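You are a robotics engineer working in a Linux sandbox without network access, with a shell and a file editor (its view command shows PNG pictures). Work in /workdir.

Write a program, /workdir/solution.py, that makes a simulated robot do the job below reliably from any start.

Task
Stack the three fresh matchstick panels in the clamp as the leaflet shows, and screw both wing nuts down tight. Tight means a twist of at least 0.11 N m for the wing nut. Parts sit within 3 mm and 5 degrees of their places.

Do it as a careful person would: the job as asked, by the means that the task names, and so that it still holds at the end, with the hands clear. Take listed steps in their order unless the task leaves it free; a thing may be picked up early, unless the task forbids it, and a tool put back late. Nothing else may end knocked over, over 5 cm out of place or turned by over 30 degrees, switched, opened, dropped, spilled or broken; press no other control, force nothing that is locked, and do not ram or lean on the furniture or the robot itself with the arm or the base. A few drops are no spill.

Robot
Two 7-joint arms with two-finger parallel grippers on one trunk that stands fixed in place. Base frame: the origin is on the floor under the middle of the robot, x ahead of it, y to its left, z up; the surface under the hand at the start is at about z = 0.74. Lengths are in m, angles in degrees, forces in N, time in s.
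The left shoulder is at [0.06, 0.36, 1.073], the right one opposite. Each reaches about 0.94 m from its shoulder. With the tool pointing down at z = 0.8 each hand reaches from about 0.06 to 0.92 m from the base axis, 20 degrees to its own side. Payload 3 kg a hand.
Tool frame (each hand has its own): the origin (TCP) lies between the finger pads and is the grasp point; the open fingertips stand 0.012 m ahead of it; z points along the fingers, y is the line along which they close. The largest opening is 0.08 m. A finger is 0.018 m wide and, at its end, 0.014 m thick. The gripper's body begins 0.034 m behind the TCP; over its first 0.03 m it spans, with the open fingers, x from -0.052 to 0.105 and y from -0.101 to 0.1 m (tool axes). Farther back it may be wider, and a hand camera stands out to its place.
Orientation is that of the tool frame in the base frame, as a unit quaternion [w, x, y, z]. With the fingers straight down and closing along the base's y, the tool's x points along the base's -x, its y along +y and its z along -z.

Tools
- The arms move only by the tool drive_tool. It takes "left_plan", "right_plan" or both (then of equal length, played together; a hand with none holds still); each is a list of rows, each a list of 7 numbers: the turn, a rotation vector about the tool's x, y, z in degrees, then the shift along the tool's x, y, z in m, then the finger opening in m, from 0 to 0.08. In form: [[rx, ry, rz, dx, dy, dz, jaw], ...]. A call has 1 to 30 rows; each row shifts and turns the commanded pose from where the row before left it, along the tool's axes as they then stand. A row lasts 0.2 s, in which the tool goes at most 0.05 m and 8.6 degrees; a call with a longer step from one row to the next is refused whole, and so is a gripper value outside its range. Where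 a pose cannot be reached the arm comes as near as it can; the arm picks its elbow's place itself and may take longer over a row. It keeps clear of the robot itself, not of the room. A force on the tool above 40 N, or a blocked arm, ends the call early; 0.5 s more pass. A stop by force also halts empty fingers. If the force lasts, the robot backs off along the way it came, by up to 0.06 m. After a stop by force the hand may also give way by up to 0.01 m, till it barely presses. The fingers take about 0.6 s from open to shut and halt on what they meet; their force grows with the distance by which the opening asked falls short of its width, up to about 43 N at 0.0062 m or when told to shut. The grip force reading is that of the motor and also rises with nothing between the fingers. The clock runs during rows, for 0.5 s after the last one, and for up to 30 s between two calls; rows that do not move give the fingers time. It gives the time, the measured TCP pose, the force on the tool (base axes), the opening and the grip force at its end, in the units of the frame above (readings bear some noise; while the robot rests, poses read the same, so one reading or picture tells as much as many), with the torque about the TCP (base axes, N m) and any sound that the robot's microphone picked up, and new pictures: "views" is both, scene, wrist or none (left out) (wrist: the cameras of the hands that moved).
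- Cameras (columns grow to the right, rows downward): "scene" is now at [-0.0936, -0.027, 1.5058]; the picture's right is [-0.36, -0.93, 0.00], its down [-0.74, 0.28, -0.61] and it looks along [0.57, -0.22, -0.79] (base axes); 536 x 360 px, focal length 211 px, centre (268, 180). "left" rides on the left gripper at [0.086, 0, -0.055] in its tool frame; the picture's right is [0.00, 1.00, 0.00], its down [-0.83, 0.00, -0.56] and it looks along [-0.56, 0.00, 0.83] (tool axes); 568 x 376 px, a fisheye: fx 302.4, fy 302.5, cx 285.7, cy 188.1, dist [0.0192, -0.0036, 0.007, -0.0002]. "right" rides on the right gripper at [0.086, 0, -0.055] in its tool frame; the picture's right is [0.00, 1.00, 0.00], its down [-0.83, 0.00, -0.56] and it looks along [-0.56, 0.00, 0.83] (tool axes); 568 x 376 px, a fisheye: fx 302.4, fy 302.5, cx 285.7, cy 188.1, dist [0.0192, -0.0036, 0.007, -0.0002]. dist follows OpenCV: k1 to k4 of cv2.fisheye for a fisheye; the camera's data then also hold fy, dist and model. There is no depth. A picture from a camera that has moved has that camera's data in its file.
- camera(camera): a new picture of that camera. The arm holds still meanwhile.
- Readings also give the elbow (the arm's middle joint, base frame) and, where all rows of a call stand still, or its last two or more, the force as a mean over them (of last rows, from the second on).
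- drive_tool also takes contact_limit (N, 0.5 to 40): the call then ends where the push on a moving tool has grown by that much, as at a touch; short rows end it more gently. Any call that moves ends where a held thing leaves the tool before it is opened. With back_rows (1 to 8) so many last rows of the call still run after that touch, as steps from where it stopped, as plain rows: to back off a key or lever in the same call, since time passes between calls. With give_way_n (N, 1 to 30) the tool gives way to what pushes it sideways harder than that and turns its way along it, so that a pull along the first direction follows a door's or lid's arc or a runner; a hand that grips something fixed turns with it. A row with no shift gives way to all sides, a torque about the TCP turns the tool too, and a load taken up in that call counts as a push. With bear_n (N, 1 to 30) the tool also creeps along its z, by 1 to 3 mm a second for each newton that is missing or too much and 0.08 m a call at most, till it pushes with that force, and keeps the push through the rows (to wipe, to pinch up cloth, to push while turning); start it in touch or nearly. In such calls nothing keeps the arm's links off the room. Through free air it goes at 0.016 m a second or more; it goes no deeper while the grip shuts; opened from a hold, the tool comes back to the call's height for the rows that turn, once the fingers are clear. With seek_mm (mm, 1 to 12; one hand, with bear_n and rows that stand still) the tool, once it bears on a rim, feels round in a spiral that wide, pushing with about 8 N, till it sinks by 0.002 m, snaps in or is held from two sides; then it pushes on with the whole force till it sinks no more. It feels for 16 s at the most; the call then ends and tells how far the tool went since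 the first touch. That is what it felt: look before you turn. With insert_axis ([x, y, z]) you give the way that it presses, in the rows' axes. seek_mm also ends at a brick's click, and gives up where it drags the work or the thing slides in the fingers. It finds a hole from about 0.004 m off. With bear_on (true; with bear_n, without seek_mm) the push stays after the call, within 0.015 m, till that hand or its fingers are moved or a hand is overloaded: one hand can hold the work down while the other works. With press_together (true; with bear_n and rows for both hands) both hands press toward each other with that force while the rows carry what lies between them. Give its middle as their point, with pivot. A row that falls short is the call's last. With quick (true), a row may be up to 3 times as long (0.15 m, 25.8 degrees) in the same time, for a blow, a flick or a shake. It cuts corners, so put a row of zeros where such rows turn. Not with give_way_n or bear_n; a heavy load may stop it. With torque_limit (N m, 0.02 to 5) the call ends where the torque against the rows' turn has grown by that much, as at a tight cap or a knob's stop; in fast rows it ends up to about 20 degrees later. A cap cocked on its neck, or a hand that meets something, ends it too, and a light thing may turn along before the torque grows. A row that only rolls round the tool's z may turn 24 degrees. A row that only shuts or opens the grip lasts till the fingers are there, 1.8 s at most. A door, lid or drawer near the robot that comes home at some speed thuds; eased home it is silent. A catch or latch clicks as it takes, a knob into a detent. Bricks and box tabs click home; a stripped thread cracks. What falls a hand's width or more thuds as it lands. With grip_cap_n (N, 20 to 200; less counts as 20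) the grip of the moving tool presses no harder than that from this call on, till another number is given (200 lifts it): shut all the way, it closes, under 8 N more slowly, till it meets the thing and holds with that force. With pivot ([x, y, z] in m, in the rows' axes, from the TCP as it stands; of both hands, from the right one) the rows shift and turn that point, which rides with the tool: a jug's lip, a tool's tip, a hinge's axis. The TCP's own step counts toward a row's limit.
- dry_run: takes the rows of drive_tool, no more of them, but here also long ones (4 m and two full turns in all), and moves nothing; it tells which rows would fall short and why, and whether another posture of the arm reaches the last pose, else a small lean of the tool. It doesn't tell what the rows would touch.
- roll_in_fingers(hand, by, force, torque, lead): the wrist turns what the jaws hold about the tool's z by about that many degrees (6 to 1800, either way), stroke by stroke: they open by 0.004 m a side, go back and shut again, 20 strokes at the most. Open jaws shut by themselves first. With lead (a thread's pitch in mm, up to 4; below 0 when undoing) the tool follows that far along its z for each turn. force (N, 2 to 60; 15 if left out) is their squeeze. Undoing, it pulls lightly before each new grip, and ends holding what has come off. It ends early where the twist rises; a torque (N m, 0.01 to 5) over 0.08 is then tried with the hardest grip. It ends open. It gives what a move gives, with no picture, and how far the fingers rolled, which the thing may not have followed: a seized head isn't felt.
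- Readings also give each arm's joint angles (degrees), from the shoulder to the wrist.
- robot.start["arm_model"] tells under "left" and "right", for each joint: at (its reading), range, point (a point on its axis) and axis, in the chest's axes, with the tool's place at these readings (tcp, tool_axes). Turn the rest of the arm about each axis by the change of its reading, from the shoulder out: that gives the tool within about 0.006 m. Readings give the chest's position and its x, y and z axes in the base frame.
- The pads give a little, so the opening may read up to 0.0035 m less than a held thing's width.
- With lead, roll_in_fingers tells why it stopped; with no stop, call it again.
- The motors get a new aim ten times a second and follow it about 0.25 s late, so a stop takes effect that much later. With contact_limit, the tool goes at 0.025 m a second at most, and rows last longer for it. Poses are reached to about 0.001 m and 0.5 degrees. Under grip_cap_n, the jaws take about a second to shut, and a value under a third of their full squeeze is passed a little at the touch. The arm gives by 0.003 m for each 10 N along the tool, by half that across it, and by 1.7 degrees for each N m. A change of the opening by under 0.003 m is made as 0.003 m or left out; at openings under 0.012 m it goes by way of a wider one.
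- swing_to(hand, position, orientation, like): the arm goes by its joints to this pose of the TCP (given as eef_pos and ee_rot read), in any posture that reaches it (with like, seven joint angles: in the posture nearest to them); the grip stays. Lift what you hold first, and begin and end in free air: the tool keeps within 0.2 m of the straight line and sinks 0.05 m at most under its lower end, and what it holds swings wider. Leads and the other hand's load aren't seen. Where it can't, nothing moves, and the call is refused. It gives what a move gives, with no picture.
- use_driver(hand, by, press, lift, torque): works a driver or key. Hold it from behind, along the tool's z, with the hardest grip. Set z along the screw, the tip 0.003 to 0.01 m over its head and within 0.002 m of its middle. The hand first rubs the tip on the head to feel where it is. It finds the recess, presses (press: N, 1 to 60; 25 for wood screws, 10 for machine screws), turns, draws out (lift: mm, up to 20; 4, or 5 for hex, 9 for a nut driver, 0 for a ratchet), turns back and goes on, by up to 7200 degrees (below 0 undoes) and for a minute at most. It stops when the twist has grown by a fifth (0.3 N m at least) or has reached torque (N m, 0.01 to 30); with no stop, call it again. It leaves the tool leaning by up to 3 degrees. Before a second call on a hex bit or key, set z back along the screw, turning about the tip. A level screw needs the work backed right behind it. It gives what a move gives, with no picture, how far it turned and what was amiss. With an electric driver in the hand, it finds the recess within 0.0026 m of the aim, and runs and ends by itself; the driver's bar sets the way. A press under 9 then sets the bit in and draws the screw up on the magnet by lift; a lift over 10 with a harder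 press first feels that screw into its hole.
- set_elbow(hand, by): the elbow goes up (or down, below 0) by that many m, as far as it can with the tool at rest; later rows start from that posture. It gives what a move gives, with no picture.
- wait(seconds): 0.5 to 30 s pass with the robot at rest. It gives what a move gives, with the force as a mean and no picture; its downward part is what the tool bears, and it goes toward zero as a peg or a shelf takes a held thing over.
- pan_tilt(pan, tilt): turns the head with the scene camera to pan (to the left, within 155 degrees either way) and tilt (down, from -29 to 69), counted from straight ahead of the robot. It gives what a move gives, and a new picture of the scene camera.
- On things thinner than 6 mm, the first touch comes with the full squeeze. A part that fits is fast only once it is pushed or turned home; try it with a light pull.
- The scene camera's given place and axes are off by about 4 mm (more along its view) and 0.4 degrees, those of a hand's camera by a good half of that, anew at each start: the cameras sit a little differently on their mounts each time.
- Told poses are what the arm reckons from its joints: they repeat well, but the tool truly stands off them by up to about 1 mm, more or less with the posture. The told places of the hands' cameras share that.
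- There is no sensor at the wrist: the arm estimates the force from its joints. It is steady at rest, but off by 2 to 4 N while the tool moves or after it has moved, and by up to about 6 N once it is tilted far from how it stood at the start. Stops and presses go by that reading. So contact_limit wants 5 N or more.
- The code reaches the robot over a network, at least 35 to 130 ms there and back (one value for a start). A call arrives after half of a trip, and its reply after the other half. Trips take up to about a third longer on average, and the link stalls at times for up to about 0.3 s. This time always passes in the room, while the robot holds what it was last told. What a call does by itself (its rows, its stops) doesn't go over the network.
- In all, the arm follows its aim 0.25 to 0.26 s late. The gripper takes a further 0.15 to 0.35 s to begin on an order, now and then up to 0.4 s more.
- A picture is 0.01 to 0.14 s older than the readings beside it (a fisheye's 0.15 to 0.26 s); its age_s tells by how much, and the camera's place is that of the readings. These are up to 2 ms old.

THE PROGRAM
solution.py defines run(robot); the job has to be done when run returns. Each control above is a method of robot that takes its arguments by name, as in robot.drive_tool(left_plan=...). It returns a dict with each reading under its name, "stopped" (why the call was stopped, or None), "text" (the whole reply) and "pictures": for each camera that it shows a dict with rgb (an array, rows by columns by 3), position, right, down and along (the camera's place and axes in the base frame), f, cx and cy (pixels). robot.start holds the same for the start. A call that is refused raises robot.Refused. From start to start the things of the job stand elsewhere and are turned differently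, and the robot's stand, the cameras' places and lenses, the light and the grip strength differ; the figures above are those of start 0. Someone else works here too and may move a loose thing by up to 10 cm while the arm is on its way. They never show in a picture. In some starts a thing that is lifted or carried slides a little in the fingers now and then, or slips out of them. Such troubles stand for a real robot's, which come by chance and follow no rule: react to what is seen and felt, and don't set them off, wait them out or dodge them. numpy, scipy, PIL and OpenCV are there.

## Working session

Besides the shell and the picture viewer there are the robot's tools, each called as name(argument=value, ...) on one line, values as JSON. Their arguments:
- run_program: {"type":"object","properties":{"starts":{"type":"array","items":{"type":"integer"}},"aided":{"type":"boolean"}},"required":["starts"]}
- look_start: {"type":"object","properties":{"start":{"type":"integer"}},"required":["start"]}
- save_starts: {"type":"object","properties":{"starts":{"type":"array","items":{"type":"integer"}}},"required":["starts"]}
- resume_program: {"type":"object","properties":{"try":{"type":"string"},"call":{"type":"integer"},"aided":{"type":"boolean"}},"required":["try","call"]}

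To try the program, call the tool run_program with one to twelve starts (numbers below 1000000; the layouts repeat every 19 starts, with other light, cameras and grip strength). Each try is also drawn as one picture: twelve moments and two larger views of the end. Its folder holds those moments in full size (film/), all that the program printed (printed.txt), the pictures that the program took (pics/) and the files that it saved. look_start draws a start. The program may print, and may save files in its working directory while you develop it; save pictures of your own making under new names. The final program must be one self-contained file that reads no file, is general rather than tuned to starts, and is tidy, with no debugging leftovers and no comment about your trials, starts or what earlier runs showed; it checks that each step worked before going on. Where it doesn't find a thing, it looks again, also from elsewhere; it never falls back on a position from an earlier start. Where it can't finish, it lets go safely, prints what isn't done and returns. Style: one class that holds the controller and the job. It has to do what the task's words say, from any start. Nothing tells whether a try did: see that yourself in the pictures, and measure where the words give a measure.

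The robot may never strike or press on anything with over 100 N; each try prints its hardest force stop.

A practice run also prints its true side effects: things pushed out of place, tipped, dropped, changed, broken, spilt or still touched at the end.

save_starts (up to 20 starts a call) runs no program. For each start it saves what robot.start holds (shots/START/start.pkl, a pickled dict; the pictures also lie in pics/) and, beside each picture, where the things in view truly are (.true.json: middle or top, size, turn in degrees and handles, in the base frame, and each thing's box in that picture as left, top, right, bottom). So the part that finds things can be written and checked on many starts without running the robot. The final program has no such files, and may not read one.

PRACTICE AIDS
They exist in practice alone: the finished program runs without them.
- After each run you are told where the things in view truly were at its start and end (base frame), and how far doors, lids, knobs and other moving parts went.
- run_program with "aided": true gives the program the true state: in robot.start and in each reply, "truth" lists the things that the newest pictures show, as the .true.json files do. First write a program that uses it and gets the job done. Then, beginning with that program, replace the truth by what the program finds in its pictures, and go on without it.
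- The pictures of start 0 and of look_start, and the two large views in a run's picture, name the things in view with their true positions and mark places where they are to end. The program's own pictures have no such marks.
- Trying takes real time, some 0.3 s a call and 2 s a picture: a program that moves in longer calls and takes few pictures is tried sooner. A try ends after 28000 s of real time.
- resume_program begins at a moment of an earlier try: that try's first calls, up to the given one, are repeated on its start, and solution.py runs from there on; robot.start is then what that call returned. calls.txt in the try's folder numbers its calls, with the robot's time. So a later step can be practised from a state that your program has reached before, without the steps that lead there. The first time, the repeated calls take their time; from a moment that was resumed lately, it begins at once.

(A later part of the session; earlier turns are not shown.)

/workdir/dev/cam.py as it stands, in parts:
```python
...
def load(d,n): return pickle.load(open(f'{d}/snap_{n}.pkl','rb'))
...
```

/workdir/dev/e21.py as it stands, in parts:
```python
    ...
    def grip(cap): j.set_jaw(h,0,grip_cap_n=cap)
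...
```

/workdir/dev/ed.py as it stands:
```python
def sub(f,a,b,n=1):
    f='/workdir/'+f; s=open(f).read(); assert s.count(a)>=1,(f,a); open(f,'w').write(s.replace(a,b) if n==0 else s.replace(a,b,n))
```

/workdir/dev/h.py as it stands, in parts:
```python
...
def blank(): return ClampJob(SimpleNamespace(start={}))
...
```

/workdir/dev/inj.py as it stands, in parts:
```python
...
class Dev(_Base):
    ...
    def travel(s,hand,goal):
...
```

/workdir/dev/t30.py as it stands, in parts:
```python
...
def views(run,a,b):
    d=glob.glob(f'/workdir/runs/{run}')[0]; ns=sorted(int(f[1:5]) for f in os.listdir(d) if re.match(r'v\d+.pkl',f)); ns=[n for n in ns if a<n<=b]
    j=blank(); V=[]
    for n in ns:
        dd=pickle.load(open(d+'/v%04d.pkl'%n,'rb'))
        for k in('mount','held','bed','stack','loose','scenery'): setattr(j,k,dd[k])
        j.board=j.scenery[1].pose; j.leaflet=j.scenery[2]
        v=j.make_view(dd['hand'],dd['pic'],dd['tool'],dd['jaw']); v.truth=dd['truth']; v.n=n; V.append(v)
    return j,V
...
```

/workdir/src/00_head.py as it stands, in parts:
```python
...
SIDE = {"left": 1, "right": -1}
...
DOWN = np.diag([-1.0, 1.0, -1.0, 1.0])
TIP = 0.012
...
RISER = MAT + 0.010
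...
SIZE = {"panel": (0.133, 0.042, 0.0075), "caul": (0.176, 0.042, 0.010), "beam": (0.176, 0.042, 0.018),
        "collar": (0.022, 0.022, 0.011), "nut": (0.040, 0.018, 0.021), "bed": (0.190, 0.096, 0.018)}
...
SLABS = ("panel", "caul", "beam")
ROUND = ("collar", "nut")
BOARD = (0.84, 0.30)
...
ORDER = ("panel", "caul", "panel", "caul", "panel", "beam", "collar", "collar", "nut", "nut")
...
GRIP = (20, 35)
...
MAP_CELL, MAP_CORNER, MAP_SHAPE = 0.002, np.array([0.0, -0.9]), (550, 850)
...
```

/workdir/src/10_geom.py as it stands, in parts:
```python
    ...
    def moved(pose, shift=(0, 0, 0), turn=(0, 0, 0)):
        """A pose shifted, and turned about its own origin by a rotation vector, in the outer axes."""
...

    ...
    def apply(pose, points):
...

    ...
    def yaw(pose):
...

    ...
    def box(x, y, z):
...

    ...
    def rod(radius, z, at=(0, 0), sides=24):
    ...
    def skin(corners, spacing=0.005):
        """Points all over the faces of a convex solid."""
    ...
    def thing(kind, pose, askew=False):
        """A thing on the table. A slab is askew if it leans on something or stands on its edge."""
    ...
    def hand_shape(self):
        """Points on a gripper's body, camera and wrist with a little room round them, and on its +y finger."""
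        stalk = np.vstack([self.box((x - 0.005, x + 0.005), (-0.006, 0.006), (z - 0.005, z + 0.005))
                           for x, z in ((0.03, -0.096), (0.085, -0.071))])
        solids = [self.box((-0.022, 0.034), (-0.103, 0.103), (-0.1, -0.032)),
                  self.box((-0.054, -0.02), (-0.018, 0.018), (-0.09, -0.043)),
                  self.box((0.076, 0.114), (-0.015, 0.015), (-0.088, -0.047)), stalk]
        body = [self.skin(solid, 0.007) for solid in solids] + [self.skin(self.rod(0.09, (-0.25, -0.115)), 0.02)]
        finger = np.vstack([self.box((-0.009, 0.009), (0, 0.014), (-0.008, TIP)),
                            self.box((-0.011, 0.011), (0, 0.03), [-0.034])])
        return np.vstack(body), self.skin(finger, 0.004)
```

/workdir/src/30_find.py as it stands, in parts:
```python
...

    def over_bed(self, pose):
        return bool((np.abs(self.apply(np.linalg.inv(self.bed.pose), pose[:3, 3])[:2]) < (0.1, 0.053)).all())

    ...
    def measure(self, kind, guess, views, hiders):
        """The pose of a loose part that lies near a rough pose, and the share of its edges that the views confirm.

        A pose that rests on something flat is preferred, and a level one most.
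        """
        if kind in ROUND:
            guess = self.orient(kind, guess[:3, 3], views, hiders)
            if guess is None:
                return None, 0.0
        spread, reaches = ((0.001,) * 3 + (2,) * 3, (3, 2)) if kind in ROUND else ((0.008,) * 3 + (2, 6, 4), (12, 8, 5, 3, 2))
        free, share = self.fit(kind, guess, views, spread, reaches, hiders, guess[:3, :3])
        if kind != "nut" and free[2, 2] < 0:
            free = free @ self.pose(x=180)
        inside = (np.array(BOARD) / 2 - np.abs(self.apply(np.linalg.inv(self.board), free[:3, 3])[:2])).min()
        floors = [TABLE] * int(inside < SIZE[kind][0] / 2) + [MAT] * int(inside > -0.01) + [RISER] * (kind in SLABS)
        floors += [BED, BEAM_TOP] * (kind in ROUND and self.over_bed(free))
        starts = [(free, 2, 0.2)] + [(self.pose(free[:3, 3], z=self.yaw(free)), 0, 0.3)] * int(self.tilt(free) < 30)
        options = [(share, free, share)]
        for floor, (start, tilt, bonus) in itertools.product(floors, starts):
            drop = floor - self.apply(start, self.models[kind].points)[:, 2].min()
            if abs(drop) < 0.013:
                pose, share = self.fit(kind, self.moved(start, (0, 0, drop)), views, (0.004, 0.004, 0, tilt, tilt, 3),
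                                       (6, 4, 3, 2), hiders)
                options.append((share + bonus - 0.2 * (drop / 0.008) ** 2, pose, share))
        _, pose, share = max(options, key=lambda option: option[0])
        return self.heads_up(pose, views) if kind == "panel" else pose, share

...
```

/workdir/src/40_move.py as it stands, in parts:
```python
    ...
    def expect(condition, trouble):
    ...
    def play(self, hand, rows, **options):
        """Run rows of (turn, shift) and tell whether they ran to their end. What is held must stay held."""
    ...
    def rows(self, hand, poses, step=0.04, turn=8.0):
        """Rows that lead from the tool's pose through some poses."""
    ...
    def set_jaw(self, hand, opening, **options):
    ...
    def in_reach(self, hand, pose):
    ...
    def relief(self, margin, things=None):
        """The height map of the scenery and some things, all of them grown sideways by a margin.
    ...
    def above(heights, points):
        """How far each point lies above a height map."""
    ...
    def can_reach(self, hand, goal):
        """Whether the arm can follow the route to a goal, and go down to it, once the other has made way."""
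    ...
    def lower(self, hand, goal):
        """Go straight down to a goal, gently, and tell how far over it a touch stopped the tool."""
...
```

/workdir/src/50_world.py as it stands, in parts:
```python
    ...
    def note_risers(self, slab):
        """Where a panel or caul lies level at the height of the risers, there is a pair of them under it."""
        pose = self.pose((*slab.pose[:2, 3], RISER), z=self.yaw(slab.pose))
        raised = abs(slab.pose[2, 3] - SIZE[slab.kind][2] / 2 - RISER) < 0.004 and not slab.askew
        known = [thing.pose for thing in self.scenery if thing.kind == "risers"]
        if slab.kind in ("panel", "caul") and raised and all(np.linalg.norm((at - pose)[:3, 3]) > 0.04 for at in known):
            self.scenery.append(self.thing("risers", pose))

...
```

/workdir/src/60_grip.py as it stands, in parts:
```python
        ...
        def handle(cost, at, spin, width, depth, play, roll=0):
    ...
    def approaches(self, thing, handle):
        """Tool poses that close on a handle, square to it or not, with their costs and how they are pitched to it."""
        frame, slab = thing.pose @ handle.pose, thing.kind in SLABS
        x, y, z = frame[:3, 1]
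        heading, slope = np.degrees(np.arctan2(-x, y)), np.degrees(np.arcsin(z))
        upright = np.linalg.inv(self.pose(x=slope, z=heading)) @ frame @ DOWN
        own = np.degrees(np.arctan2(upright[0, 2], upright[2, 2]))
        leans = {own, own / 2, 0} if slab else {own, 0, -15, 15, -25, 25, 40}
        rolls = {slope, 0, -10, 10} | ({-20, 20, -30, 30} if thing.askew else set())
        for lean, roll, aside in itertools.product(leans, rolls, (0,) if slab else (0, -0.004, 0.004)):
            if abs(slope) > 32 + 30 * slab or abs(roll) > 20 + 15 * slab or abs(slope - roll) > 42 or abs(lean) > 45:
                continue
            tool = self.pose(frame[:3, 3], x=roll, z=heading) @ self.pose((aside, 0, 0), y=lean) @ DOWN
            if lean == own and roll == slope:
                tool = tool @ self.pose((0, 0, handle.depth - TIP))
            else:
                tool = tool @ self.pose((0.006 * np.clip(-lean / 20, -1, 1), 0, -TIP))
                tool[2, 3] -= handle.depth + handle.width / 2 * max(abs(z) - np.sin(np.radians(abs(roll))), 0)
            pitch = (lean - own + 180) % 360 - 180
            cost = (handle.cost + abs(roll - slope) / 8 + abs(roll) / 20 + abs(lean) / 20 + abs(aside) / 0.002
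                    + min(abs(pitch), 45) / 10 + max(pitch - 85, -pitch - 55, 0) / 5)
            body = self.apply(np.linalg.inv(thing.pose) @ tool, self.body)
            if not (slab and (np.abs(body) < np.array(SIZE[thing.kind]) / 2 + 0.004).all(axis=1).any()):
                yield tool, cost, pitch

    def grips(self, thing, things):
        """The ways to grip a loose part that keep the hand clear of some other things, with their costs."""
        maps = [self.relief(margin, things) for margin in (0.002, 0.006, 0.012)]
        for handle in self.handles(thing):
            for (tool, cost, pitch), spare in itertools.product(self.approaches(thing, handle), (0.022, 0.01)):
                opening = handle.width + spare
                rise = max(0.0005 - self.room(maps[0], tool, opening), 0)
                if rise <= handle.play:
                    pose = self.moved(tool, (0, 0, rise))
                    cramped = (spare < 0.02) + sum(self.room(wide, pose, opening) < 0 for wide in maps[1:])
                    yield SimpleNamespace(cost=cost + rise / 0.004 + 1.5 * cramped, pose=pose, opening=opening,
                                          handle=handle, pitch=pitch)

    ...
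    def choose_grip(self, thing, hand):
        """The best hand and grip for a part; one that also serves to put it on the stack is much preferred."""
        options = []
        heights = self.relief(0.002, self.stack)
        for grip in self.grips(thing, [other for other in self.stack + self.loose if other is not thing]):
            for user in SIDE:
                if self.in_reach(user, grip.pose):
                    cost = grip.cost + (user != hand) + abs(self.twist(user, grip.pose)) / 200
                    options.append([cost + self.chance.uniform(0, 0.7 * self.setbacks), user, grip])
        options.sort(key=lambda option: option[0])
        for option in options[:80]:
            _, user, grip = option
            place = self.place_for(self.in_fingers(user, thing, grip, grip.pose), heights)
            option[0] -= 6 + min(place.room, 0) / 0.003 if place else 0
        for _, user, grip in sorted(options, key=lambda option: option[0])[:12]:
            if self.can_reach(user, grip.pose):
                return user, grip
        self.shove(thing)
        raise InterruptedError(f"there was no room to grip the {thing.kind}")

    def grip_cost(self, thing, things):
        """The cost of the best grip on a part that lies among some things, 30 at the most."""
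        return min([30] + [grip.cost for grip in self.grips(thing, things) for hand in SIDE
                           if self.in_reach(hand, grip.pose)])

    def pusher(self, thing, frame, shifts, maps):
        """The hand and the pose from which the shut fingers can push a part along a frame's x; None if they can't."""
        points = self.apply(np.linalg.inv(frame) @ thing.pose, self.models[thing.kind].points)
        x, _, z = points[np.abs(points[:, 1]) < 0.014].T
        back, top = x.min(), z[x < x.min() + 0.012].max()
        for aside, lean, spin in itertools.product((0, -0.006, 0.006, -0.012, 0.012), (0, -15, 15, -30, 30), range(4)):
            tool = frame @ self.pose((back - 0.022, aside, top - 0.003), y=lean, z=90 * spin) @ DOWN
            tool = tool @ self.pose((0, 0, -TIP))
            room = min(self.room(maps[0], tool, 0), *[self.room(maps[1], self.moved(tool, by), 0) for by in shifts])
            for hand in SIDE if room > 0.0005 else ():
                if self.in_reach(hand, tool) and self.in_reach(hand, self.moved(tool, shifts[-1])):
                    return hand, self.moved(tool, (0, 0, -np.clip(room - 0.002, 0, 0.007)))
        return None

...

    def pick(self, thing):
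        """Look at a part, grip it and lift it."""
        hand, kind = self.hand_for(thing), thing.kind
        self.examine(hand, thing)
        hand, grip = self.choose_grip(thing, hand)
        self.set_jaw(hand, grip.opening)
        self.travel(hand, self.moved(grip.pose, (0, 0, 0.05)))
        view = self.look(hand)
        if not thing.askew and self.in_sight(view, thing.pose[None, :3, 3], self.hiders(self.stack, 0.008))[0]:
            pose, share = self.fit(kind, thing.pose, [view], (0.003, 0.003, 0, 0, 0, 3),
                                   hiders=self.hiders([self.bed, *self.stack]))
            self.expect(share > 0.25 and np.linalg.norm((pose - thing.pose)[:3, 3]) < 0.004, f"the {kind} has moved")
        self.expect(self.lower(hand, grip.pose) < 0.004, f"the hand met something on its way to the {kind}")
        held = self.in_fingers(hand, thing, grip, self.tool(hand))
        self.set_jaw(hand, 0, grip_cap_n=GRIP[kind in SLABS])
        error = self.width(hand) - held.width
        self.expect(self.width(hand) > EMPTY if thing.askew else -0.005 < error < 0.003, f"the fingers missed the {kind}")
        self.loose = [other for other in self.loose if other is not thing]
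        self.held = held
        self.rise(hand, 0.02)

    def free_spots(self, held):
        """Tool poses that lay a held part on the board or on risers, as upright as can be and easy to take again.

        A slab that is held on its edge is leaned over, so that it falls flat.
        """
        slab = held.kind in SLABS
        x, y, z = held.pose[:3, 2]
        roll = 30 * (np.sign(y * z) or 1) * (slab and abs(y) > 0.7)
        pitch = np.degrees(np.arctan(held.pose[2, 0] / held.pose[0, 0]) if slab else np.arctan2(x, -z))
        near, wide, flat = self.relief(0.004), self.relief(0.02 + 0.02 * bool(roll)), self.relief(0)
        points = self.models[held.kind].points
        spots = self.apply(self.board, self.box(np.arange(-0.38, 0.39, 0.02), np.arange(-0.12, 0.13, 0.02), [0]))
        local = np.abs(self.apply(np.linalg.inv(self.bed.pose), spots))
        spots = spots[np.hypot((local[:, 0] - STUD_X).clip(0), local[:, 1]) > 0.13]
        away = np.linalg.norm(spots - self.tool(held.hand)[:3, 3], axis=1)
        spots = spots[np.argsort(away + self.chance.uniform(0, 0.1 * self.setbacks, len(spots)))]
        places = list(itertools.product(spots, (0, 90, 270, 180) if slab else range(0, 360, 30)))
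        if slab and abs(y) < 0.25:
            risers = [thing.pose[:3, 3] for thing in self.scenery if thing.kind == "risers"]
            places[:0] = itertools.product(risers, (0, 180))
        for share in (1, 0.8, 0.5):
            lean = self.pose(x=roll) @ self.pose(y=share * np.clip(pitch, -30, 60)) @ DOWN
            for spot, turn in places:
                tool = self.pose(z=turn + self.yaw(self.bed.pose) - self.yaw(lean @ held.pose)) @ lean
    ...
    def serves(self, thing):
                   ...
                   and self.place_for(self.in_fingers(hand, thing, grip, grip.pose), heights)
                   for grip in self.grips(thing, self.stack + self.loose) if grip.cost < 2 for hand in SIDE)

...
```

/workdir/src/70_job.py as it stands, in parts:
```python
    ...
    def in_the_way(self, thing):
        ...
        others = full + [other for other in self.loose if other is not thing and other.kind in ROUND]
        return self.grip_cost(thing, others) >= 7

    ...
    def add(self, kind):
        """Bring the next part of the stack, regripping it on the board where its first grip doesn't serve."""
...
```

```bash
cd /workdir && cp -r src src_034 && cat > dev/e32.py <<'EOF'
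from ed import sub
import re
f='src/60_grip.py'
s=open('/workdir/'+f).read()
a=s.index('    def pusher(self'); b=s.index('    def pick(self')
s=s[:a]+'''    def pusher(self, thing, frame, opening, way, maps):
        """The hand that can push a part farthest on a way along a frame's x, and its poses, the first one clear of it."""
        backs = []
        for pose in way[::-1]:
            x, y, z = self.apply(np.linalg.inv(frame) @ pose, self.models[thing.kind].points).T
            lane = np.abs(np.abs(y) - opening / 2) < 0.014
            backs.insert(0, x[lane].min())
        top, best = z[lane & (x < backs[0] + 0.012)].max(), (None, [])
        shifts = (np.array([-0.011, *backs[1:] - backs[0]])[:, None] + 0.011) * frame[:3, 0]
        for aside, lean, spin in itertools.product((0, -0.006, 0.006, -0.012, 0.012), (0, -15, 15, -30, 30),
                                                   range(0, 360, 180 if opening else 90)):
            tool = frame @ self.pose((backs[0] - 0.022, aside, top - 0.003), y=lean, z=spin) @ DOWN
            tool = tool @ self.pose((0, 0, -TIP))
            room = self.room(maps[0], tool, opening)
            tool[2, 3] -= np.clip(room - 0.002, 0, 0.007)
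            for hand in SIDE if room > 0.0005 and len(best[1]) < len(way) else ():
                poses = list(itertools.takewhile(
                    lambda pose: self.in_reach(hand, pose) and self.room(maps[1], pose, opening) > 0,
                    (self.moved(tool, shift) for shift in shifts)))
                best = (hand, poses) if len(poses) > len(best[1]) else best
        return best

    def strokes(self, thing, others):
        """The pushes on a part that there is room for. Open fingers on a slab's side also turn it square to them."""
        flat, maps = self.relief(0, others), (self.relief(0.003, [*others, thing]), self.relief(0.002, others))
        ways = [(side, 0, 0) for side in range(0, 360, 180 if thing.kind in SLABS else 30)]
        if thing.kind in SLABS:
            ways += [(side + turn, turn, 0.06) for side in (90, 270) for turn in (0, -12, 12, -24, 24)]

        def blocked(pose):
            return np.sum(self.above(flat, self.apply(pose, self.models[thing.kind].points)) < -0.003)

        most, least = blocked(thing.pose) + 3, min(self.inset(thing.pose) - 0.01, 0.01)
        for side, turn, opening in ways:
            frame = self.pose(thing.pose[:3, 3], z=side + self.yaw((thing if thing.kind in SLABS else self.bed).pose))
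            way = list(itertools.takewhile(
                lambda pose: blocked(pose) < most and self.inset(pose) > least,
                (self.moved(thing.pose, 0.008 * k * frame[:3, 0], (0, 0, turn * min(k, 1))) for k in range(33))))
            hand, poses = self.pusher(thing, frame, opening, way, maps)
            for k in {min(k, len(poses) - 1) for k in (1, 2, 4, 6, 9, 13, 18, 24, 32) if len(poses) > 1}:
                yield SimpleNamespace(hand=hand, opening=opening, first=poses[0], last=poses[k], cost=2 + 0.16 * k,
                                      end=self.thing(thing.kind, way[k], thing.askew))

    def shove_plans(self, thing):
        """Ways to push a part, in one stroke or two, the ones first that leave it easiest to grip."""
        others = [other for other in self.stack + self.loose if other is not thing]
        maps, plans, seen = self.reliefs(others), [], set()

        def rate(strokes):
            pose = strokes[-1].end.pose
            key = (*np.round(pose[:2, 3] / 0.012), round(self.yaw(pose) / 10))
            if key not in seen:
                seen.add(key)
                cost = self.grip_cost(strokes[-1].end, maps) + sum(stroke.cost for stroke in strokes)
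                plans.append((cost + self.chance.uniform(0, self.setbacks), strokes))

        for stroke in self.strokes(thing, others):
            rate([stroke])
        for _, (first,) in sorted(plans, key=lambda plan: plan[0]):
            if not thing.askew and min(cost for cost, _ in plans) > 14 + self.setbacks and len(plans) < 600:
                for second in self.strokes(first.end, others):
                    rate([first, second])
        return [strokes for _, strokes in sorted(plans, key=lambda plan: plan[0])]

    def shove(self, thing):
        """Push a part that can't be gripped away from what it lies against, to where it can."""
        plans = (strokes for strokes in self.shove_plans(thing)[:12] if self.can_reach(strokes[0].hand, strokes[0].first))
        for stroke in next(plans, []):
            hand = stroke.hand
            self.set_jaw(hand, stroke.opening, grip_cap_n=GRIP[0])
            self.travel(hand, stroke.first)
            self.expect(self.lower(hand, stroke.first) < 0.003, f"the hand met something beside the {thing.kind}")
            done = self.play(hand, self.rows(hand, [stroke.last], 0.005), contact_limit=10)
            back = (stroke.first - stroke.last)[:3, 3]
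            self.play(hand, self.rows(hand, [self.moved(self.tool(hand), 0.008 * back / np.linalg.norm(back))]))
            self.expect(done, f"the {thing.kind} is stuck")
            thing.pose = stroke.end.pose

'''+s[b:]
open('/workdir/'+f,'w').write(s)
sub(f,'''    def grips(self, thing, things):
        """The ways to grip a loose part that keep the hand clear of some other things, with their costs."""
        maps = [self.relief(margin, things) for margin in (0.002, 0.006, 0.012)]
''','''    def reliefs(self, things):
        """Height maps with the least margin that a hand needs, and with wider ones."""
        return [self.relief(margin, things) for margin in (0.002, 0.006, 0.012)]

    def grips(self, thing, maps):
        """The ways to grip a loose part that keep the hand over the first of some height maps, with their costs."""
''')
sub(f,'''        for grip in self.grips(thing, [other for other in self.stack + self.loose if other is not thing]):''',
'''        for grip in self.grips(thing, self.reliefs([other for other in self.stack + self.loose if other is not thing])):''')
sub(f,'''    def grip_cost(self, thing, things):
        """The cost of the best grip on a part that lies among some things, 30 at the most."""
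        return min([30] + [grip.cost for grip in self.grips(thing, things) for hand in SIDE''',
'''    def grip_cost(self, thing, maps):
        """The cost of the best grip on a part, 30 at the most."""
        return min([30] + [grip.cost for grip in self.grips(thing, maps) for hand in SIDE''')
sub(f,'''        heights = self.relief(0.002, self.stack)
        return any(''','''        heights, maps = self.relief(0.002, self.stack), self.reliefs(self.stack + self.loose)
        return any(''')
sub(f,'self.grips(thing, self.stack + self.loose) if','self.grips(thing, maps) if')
sub('src/70_job.py','self.grip_cost(thing, others) >= 7','self.grip_cost(thing, self.reliefs(others)) >= 7')
sub(f,'''(0,) if slab else (0, -0.004, 0.004)):''','''(0,) if slab else (0, -0.003, 0.003, -0.006, 0.006)):''')
sub(f,'''            tool = self.pose(frame[:3, 3], x=roll, z=heading) @ self.pose((aside, 0, 0), y=lean) @ DOWN
            if lean == own and roll == slope:
                tool = tool @ self.pose((0, 0, handle.depth - TIP))
            else:
                tool = tool @ self.pose((0.006 * np.clip(-lean / 20, -1, 1), 0, -TIP))
''','''            tool = self.pose(frame[:3, 3], x=roll, z=heading) @ self.pose(y=lean) @ DOWN @ self.pose((aside, 0, -TIP))
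            if lean == own and roll == slope:
                tool = tool @ self.pose((0, 0, handle.depth))
            else:
''')
sub(f,'''            lean = self.pose(x=roll) @ self.pose(y=share * np.clip(pitch, -30, 60)) @ DOWN
''','''            angle = share * np.clip(pitch, -30, 60)
            if not slab and abs(pitch - angle) > 45:
                angle = np.clip(pitch - 90 * np.sign(pitch), -30, 60)
            lean = self.pose(x=roll) @ self.pose(y=angle) @ DOWN
''')
sub(f,'''        A slab that is held on its edge is leaned over, so that it falls flat.
''','''        A slab that is held on its edge is leaned over, so that it falls flat. A round part that is too far
        over to be set upright is laid on its side.
''')
f='src/30_find.py'
sub(f,'''    def over_bed(self, pose):''','''    def inset(self, pose):
        """How far a place lies within the board's edges."""
        return (np.array(BOARD) / 2 - np.abs(self.apply(np.linalg.inv(self.board), pose[:3, 3])[:2])).min()

    def over_bed(self, pose):''')
sub(f,'''        inside = (np.array(BOARD) / 2 - np.abs(self.apply(np.linalg.inv(self.board), free[:3, 3])[:2])).min()
''','''        inside = self.inset(free)
''')
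EOF
cd dev && python3 e32.py && cat > t41.py <<'EOF'
from t30 import *
def show(j,t):
    t0=time.time(); B=np.linalg.inv(j.bed.pose); others=[o for o in j.stack+j.loose if o is not t]; M=j.reliefs(others)
    c0=j.grip_cost(t,M); d=lambda p:'(%.0f %.0f y%.0f)'%(*(B@p)[:2,3]*1e3,(j.yaw(B@p)+90)%180-90)
    if c0<30: return t.kind+d(t.pose)+' g%.0f'%c0
    P=j.shove_plans(t)
    if not P: return t.kind+d(t.pose)+' NONE'
    return t.kind+d(t.pose)+' -> '+' -> '.join('%s%.0f%s'%(s.hand[0],s.opening*1e3,d(s.end.pose)) for s in P[0])+' g%.0f n%d %.0fs'%(j.grip_cost(P[0][-1].end,M),len(P),time.time()-t0)
if __name__=='__main__':
  for r,n,kind in (('034_start0',283,'panel'),('034_start0',715,'panel'),('034_start0',545,'caul'),('034_start0',506,'nut'),('034_start2',553,'caul'),('034_start2',633,'caul'),('034_start5',198,'caul')):
    j,V=views(r,n-3,n); j.setbacks=1
    t=min([t for t in j.loose if t.kind==kind],key=lambda t:np.linalg.norm((t.pose-V[-1].tool)[:2,3]))
    print(r,n,'leaflet',j.apply(np.linalg.inv(j.bed.pose),j.leaflet.pose[:3,3])[:2]*1e3,show(j,t),flush=True)
EOF
OMP_NUM_THREADS=1 python3 t41.py
```

```text
034_start0 283 leaflet [ 18.77 196.93] panel(-24 102 y16) -> r0(-32 99 y16) g30 n1 0s
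034_start0 715 leaflet [ 22.45 198.43] panel(10 115 y16) -> r0(2 112 y16) g30 n5 1s
034_start0 545 leaflet [ 21.02 198.43] caul(13 79 y-0) -> l0(45 78 y-0) g11 n6 1s
034_start0 506 leaflet [ 21.02 198.43] nut(-29 -127 y-64) g26
034_start2 553 leaflet [-36.22 187.64] caul(16 104 y-15) -> l0(23 102 y-15) g30 n10 1s
034_start2 633 leaflet [-36.22 187.64] caul(41 90 y-19) -> l0(48 87 y-19) g30 n1 0s
034_start5 198 leaflet [-42.34 209.41] caul(-67 170 y3) NONE
```

```bash
cd /workdir/dev && cat > t42.py <<'EOF'
from t30 import *
r,n,kind=sys.argv[1],int(sys.argv[2]),sys.argv[3]
j,V=views(r,n-3,n); j.setbacks=1; B=np.linalg.inv(j.bed.pose)
t=min([t for t in j.loose if t.kind==kind],key=lambda t:np.linalg.norm((t.pose-V[-1].tool)[:2,3]))
others=[o for o in j.stack+j.loose if o is not t]
print([(o.kind,np.round((B@o.pose)[:3,3]*1e3).astype(int).tolist()) for o in others+j.scenery])
p0=j.pusher
def pusher(thing,frame,opening,way,maps):
    r=p0(thing,frame,opening,way,maps); print('%.0f'%j.yaw(B@frame),opening,len(way),r[0],len(r[1]),end=' | '); return r
j.pusher=pusher; list(j.strokes(t,others))
H=j.relief(0.002,[*others,t]); im=cv2.applyColorMap(np.clip((H-0.74)/0.12*255,0,255).astype(np.uint8),cv2.COLORMAP_TURBO)
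c=((j.bed.pose[:2,3]-MAP_CORNER)/MAP_CELL).astype(int); im=im[c[0]-110:c[0]+140,c[1]-220:c[1]+220][::-1,::-1]
cv2.imwrite('a.png',cv2.resize(im,None,fx=2,fy=2,interpolation=cv2.INTER_NEAREST))
EOF
OMP_NUM_THREADS=1 python3 t42.py 034_start0 283 panel
```

```text
[('panel', [0, 0, 4]), ('caul', [0, 0, 12]), ('beam', [329, 72, -9]), ('caul', [240, -4, -3]), ('panel', [-237, 72, -4]), ('nut', [65, -161, -7]), ('collar', [58, 97, -12]), ('collar', [140, 167, -24]), ('nut', [-79, -137, -7]), ('table', [-1, -15, -18]), ('board', [0, -16, -18]), ('leaflet', [19, 197, -30]), ('bed', [0, 0, 0]), ('risers', [240, -4, -8]), ('risers', [240, -93, -8]), ('risers', [-233, -109, -8]), ('risers', [-234, -18, -8]), ('risers', [-235, 71, -8])]
16 0 1 left 1 | -164 0 10 right 2 | 106 0.06 3 None 0 | 94 0.06 3 None 0 | 118 0.06 4 None 0 | 82 0.06 3 None 0 | 130 0.06 1 None 0 | -74 0.06 1 right 1 | -86 0.06 3 left 1 | -62 0.06 1 left 1 | -98 0.06 2 left 1 | -50 0.06 1 None 0 | 
```

View /workdir/dev/a.png

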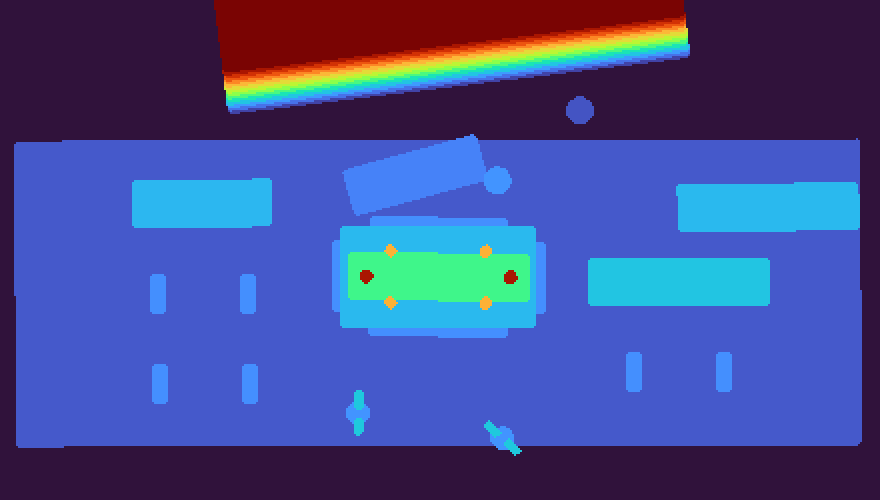

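```bash
cd /workdir/dev && python3 - <<'EOF'
from ed import sub
f='src/60_grip.py'
sub(f,'''            tool[2, 3] -= np.clip(room - 0.002, 0, 0.007)
''','''            tool[2, 3] -= np.clip(min(room, self.apply(tool, self.finger)[:, 2].min() - bottom) - 0.002, 0, 0.007)
''')
sub(f,'''        top, best = z[lane & (x < backs[0] + 0.012)].max(), (None, [])
''','''        top, bottom, best = z[lane & (x < backs[0] + 0.012)].max(), frame[2, 3] + z.min(), (None, [])
''')
sub(f,'''        flat, maps = self.relief(0, others), (self.relief(0.003, [*others, thing]), self.relief(0.002, others))
''','''        flat = self.relief(0, [other for other in others if other.kind in SLABS])
        maps = self.relief(0.003, [*others, thing]), self.relief(0.002, others)
''')
EOF
cat > t43.py <<'EOF'
from t30 import *
r,n,kind=sys.argv[1],int(sys.argv[2]),sys.argv[3]
j,V=views(r,n-3,n); B=j.bed.pose
t=min([t for t in j.loose if t.kind==kind],key=lambda t:np.linalg.norm((t.pose-V[-1].tool)[:2,3]))
M=j.reliefs([o for o in j.stack+j.loose if o is not t and o.kind not in ROUND]); t0=time.time()
for yaw in (0,8,16,-12):
  print('yaw',yaw)
  for y in (0.08,0.09,0.1,0.11,0.12):
    print('  y',y,*['%3.0f'%j.grip_cost(j.thing(kind,B@j.pose((x,y,-0.018+SIZE[kind][2]/2),z=yaw)),M) for x in np.arange(-0.1,0.13,0.02)])
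print((time.time()-t0)/240)
EOF
OMP_NUM_THREADS=1 python3 t43.py 034_start0 283 panel;  OMP_NUM_THREADS=1 python3 t41.py
```

```text
yaw 0
  y 0.08   2   4   7  30  30  30  30  30   7   4   2   0
  y 0.09  30  30  30  30  30  30  30  30   5   4   1   0
  y 0.1  30  30  30  30  30  30  30  30   5   2   1   0
  y 0.11  30  30  30  30  30  30  30  30   5   4   2   0
  y 0.12  30  30  30  30  30  30  30  30  30   7   5   3
yaw 8
  y 0.08   2   4  30  30  30  30  30  30   5   4   1   0
  y 0.09   4   5   8  30  30  30  30   8   4   2   1   0
  y 0.1  30  30  30  30  30  30  30   5   4   2   0   0
  y 0.11  30  30  30  30  30  30  30   9   3   2   2   0
  y 0.12  30  30  30  30  30  30  30  30  30  30  30   3
yaw 16
  y 0.08   2   5  30  30  30  30  30  30   4   2   1   0
  y 0.09   4   5  30  30  30  30   7   7   4   2   0   0
  y 0.1  30   7  30  30  30  30  30   5   4   2   0   0
  y 0.11  30  30  30  30  30  30  30  30  30   3   2   0
  y 0.12  30  30  30  30  30  30  30  30  30  30  30   4
yaw -12
  y 0.08   3   4   8  30  30  30  30  30  30   5   2   1
  y 0.09  30  30  30  30  30  30  30  30  10   5   2   0
  y 0.1  30  30  30  30  30  30   6  30  30   4   2   1
  y 0.11  30  30  30  30   7   5  30  30  30   4   2   0
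  y 0.12  30  30  30  30  30  30  30   7   4   4   2   2
0.01792411009470622
034_start0 283 leaflet [ 18.77 196.93] panel(-24 102 y16) -> l60(-23 94 y4) g30 n11 1s
034_start0 715 leaflet [ 22.45 198.43] panel(10 115 y16) -> r0(2 112 y16) g30 n8 1s
034_start0 545 leaflet [ 21.02 198.43] caul(13 79 y-0) -> l0(45 78 y-0) g11 n6 1s
034_start0 506 leaflet [ 21.02 198.43] nut(-29 -127 y-64) g26
034_start2 553 leaflet [-36.22 187.64] caul(16 104 y-15) -> l0(23 102 y-15) g30 n10 1s
034_start2 633 leaflet [-36.22 187.64] caul(41 90 y-19) -> l0(48 87 y-19) g30 n1 0s
034_start5 198 leaflet [-42.34 209.41] caul(-67 170 y3) NONE
```

```bash
cd /workdir/dev && for a in "034_start0 283 panel" "034_start0 715 panel" "034_start2 553 caul" "034_start5 198 caul" "034_start2 633 caul"; do OMP_NUM_THREADS=1 python3 t42.py $a | tail -1; echo; cp a.png m_$(echo $a | tr ' ' _).png; done; python3 -c "
import cv2,numpy as np,glob
I=[cv2.imread(f)[:330,140:740] for f in ['m_034_start0_715_panel.png','m_034_start2_553_caul.png','m_034_start2_633_caul.png','m_034_start5_198_caul.png']]
cv2.imwrite('a.png',np.vstack([np.hstack(I[:2]),np.hstack(I[2:])]))"; rm m_034*
```

```text
16 0 11 left 6 | -164 0 10 right 2 | 106 0.06 3 None 0 | 94 0.06 3 None 0 | 118 0.06 4 None 0 | 82 0.06 3 None 0 | 130 0.06 1 None 0 | -74 0.06 2 right 2 | -86 0.06 3 left 3 | -62 0.06 1 left 1 | -98 0.06 2 left 1 | -50 0.06 1 None 0 | 
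16 0 2 left 2 | -164 0 14 right 6 | 106 0.06 2 None 0 | 94 0.06 2 None 0 | 118 0.06 2 None 0 | 82 0.06 2 None 0 | 130 0.06 1 None 0 | -74 0.06 2 None 0 | -86 0.06 1 right 1 | -62 0.06 2 right 1 | -98 0.06 1 right 1 | -50 0.06 1 None 0 | 
165 0 10 right 3 | -15 0 6 left 6 | -105 0.06 2 left 1 | -117 0.06 1 left 1 | -93 0.06 3 left 1 | -129 0.06 1 None 0 | -81 0.06 2 None 0 | 75 0.06 3 None 0 | 63 0.06 3 None 0 | 87 0.06 3 None 0 | 51 0.06 1 None 0 | 99 0.06 3 None 0 | 
-177 0 30 None 0 | 3 0 1 left 1 | -87 0.06 2 None 0 | -99 0.06 1 None 0 | -75 0.06 1 None 0 | -111 0.06 1 None 0 | -63 0.06 1 None 0 | 93 0.06 1 None 0 | 81 0.06 2 None 0 | 105 0.06 1 None 0 | 69 0.06 1 None 0 | 117 0.06 1 None 0 | 
161 0 14 None 0 | -19 0 2 left 2 | -109 0.06 1 None 0 | -121 0.06 1 left 1 | -97 0.06 2 left 1 | -133 0.06 1 None 0 | -85 0.06 1 None 0 | 71 0.06 5 None 0 | 59 0.06 1 None 0 | 83 0.06 5 None 0 | 47 0.06 1 None 0 | 95 0.06 5 None 0 | 
```

View /workdir/dev/a.png

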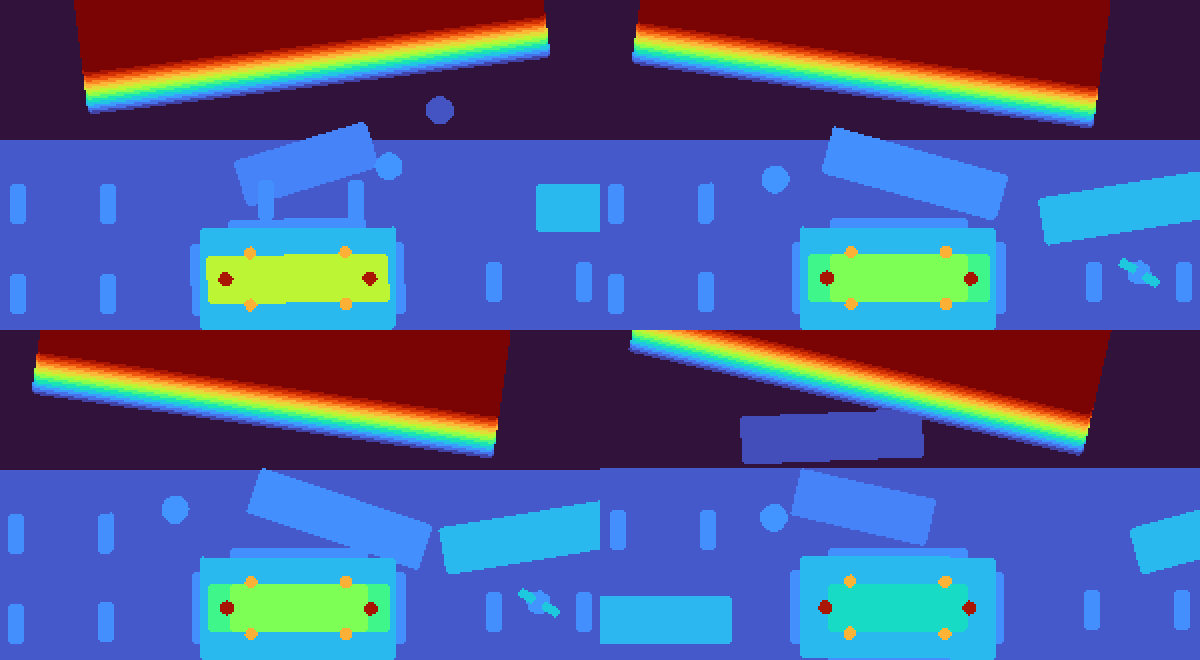

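```bash
cd /workdir/dev && python3 - <<'EOF'
from ed import sub
f='src/50_world.py'
sub(f,'''        raised = abs(slab.pose[2, 3] - SIZE[slab.kind][2] / 2 - RISER) < 0.004 and not slab.askew
''','''        raised = abs(slab.pose[2, 3] - SIZE[slab.kind][2] / 2 - RISER) < 0.004 and not slab.askew
        raised &= abs(self.apply(np.linalg.inv(self.bed.pose), pose[:3, 3])[0]) > 0.18
''')
sub(f,'''lies level at the height of the risers, there''','''lies level at the risers' height beside the bed, there''')
sub(f,'''there is a pair of them under it."""''','''a pair of them is under it."""''')
EOF
cat > t44.py <<'EOF'
from t41 import *
# random flat slabs in the gap behind the bed, in real scenes
rng=np.random.default_rng(0); res=[]
F=sorted(glob.glob('/workdir/runs/03[12]_start*/'))
for k in range(int(sys.argv[1])):
    d=F[k%len(F)]; j=blank(); j.setbacks=1
    S=[pickle.load(open(f,'rb')) for f in sorted(glob.glob(d+'state*.pkl'))[1:]]; S=[s for s in S if 0<len(s['stack'])<6]; j.__dict__.update(S[rng.integers(len(S))])
    kind=ORDER[len(j.stack)]; j.loose.remove([t for t in j.loose if t.kind==kind][-1]); flat=j.relief(0.001)
    while True:
        t=j.thing(kind,j.bed.pose@j.pose((rng.uniform(-.05,.05),rng.uniform(.08,.115),-0.018+SIZE[kind][2]/2),z=rng.normal(0,12)))
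        if j.above(flat,j.apply(t.pose,j.models[kind].points)).min()>-0.002: break
    j.loose.append(t); r=show(j,t); res.append('direct' if '->' not in r and 'NONE' not in r else 'none' if 'g30' in r or 'NONE' in r else 'shove')
    if res[-1]=='none' or len(sys.argv)>2: print(d[-12:],len(j.stack),'L%.0f/%.0f'%(j.apply(np.linalg.inv(j.bed.pose),j.leaflet.pose[:3,3])[1]*1e3,j.yaw(j.leaflet.pose)),r,flush=True)
print({k:res.count(k) for k in set(res)})
EOF
OMP_NUM_THREADS=1 python3 t44.py 45
```

```text
/031_start2/ 4 L187/-8 panel(3 91 y-8) -> l0(18 89 y-8) g30 n7 1sTraceback (most recent call last):
  File "/workdir/dev/t44.py", line 8, in <module>
    kind=ORDER[len(j.stack)]; j.loose.remove([t for t in j.loose if t.kind==kind][-1]); flat=j.relief(0.001)
                              ~~~~~~~~~~~~~~^^^^^^^^^^^^^^^^^^^^^^^^^^^^^^^^^^^^^^^^^^
ValueError: The truth value of an array with more than one element is ambiguous. Use a.any() or a.all()
```

```bash
cd /workdir/dev && sed -i 's/j.loose.remove(\[t for t in j.loose if t.kind==kind\]\[-1\])/x=[t for t in j.loose if t.kind==kind][-1]; j.loose=[t for t in j.loose if t is not x]/' t44.py && OMP_NUM_THREADS=1 python3 t44.py 60
```

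```text
/031_start2/ 4 L187/-8 panel(3 91 y-8) -> l0(18 89 y-8) g30 n7 1s
Still running in the background as job /tmp/bash_jobs.1000/f6e599a40e2f (pid 8509).
```

```bash
kill -- -$(cat /tmp/bash_jobs.1000/f6e599a40e2f/pid); cd /workdir/dev && python3 - <<'EOF'
s=open('t44.py').read()
s=s.replace("    while True:\n","    for _ in range(300):\n").replace("break\n    j.loose.append","break\n    else: print('no place',d[-12:],j.bed.pose[:3,3]); continue\n    j.loose.append")
open('t44.py','w').write(s)
EOF
OMP_NUM_THREADS=1 timeout 400 python3 t44.py 60
```

```text
/031_start2/ 4 L187/-8 panel(3 91 y-8) -> l0(18 89 y-8) g30 n7 1s
no place /031_start9/ [ 0.49 -0.17  0.77]
032_start11/ 2 L181/-6 panel(19 107 y4) -> r0(11 106 y4) g30 n5 1s
032_start12/ 3 L187/7 caul(37 114 y8) -> r0(29 113 y8) g30 n13 1s
032_start16/ 4 L186/1 panel(15 106 y8) -> l0(23 107 y8) g30 n8 1s
032_start17/ 2 L185/-4 panel(-23 93 y7) -> l0(-7 95 y7) g30 n13 1s
no place /031_start9/ [ 0.49 -0.17  0.77]
032_start12/ 1 L187/7 caul(-23 114 y11) -> r0(-31 113 y11) g30 n28 2s
032_start15/ 1 L172/4 caul(-14 113 y-16) -> l0(1 108 y-16) g30 n15 1s
032_start16/ 2 L186/1 panel(37 104 y-3) -> r0(29 104 y-3) g30 n8 1s
031_start18/ 4 L196/5 panel(-13 115 y22) -> l0(-20 112 y22) g30 n13 1s
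032_start11/ 2 L181/-6 panel(-38 99 y-17) -> r0(-53 104 y-17) g30 n10 1s
032_start12/ 1 L187/7 caul(-16 113 y15) -> r60(-14 89 y3) g30 n43 2s
032_start15/ 1 L172/4 caul(-50 91 y-2) -> l0(-34 91 y-2) g30 n9 1s
032_start16/ 1 L186/1 caul(3 99 y2) -> l0(11 99 y2) g30 n13 1s
032_start17/ 2 L185/-4 panel(-3 112 y-8) -> l0(5 111 y-8) g30 n8 1s
/032_start8/ 1 L191/6 caul(-42 113 y-12) -> l0(-50 115 y-12) g30 n16 1s
/031_start2/ 4 L187/-8 panel(21 86 y1) -> r0(13 86 y1) g30 n7 1s
032_start15/ 1 L172/4 caul(32 92 y-12) -> r0(16 96 y-12) g30 n15 1s
032_start16/ 4 L186/1 panel(19 101 y14) -> r0(11 99 y14) g30 n9 1s
032_start17/ 2 L185/-4 panel(-4 98 y18) -> l0(4 101 y18) g30 n7 0s
{'shove': 27, 'direct': 12, 'none': 19}
```

```bash
cd /workdir/dev && python3 - <<'EOF'
from ed import sub
f='src/10_geom.py'
sub(f,'''        body = [self.skin(solid, 0.007) for solid in solids] + [self.skin(self.rod(0.09, (-0.25, -0.115)), 0.02)]
''','''        wrist = [self.box((-0.048, 0.048), (-0.09, 0.09), (-0.15, -0.1)), self.rod(0.095, (-0.25, -0.152))]
        body = [self.skin(solid, 0.007) for solid in solids] + [self.skin(solid, 0.014) for solid in wrist]
''')
f='src/60_grip.py'
sub(f,'''(0, -15, 15, -30, 30),
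''','''(0, -8, 8, -16, 16, -28, 28),
''')
EOF
OMP_NUM_THREADS=1 timeout 500 python3 t44.py 60
```

```text
/031_start2/ 4 L187/-8 panel(3 91 y-8) -> l0(18 89 y-8) g30 n7 1s
no place /031_start9/ [ 0.49 -0.17  0.77]
032_start11/ 2 L181/-6 panel(19 107 y4) -> r0(11 106 y4) g30 n16 2s
032_start16/ 4 L186/1 panel(15 106 y8) -> r0(7 105 y8) g30 n10 1s
032_start17/ 2 L185/-4 panel(-23 93 y7) -> l0(-7 95 y7) g30 n19 2s
no place /031_start9/ [ 0.49 -0.17  0.77]
032_start15/ 1 L172/4 caul(-14 113 y-16) -> l0(1 108 y-16) g30 n16 2s
032_start12/ 1 L187/7 caul(-16 113 y15) -> r60(-14 89 y3) g30 n45 4s
032_start15/ 1 L172/4 caul(-50 91 y-2) -> l0(-34 91 y-2) g30 n9 1s
032_start16/ 1 L186/1 caul(3 99 y2) -> l0(11 99 y2) g30 n13 2s
/032_start8/ 1 L191/6 caul(-42 113 y-12) -> l0(-50 115 y-12) g30 n15 2s
/031_start2/ 4 L187/-8 panel(21 86 y1) -> l0(37 86 y1) g30 n7 1s
032_start15/ 1 L172/4 caul(32 92 y-12) -> r0(16 96 y-12) g30 n19 2s
032_start16/ 4 L186/1 panel(19 101 y14) -> l0(35 104 y14) g30 n10 2s
032_start17/ 2 L185/-4 panel(-4 98 y18) -> r60(-3 90 y6) g30 n14 1s
{'shove': 33, 'none': 13, 'direct': 12}
```

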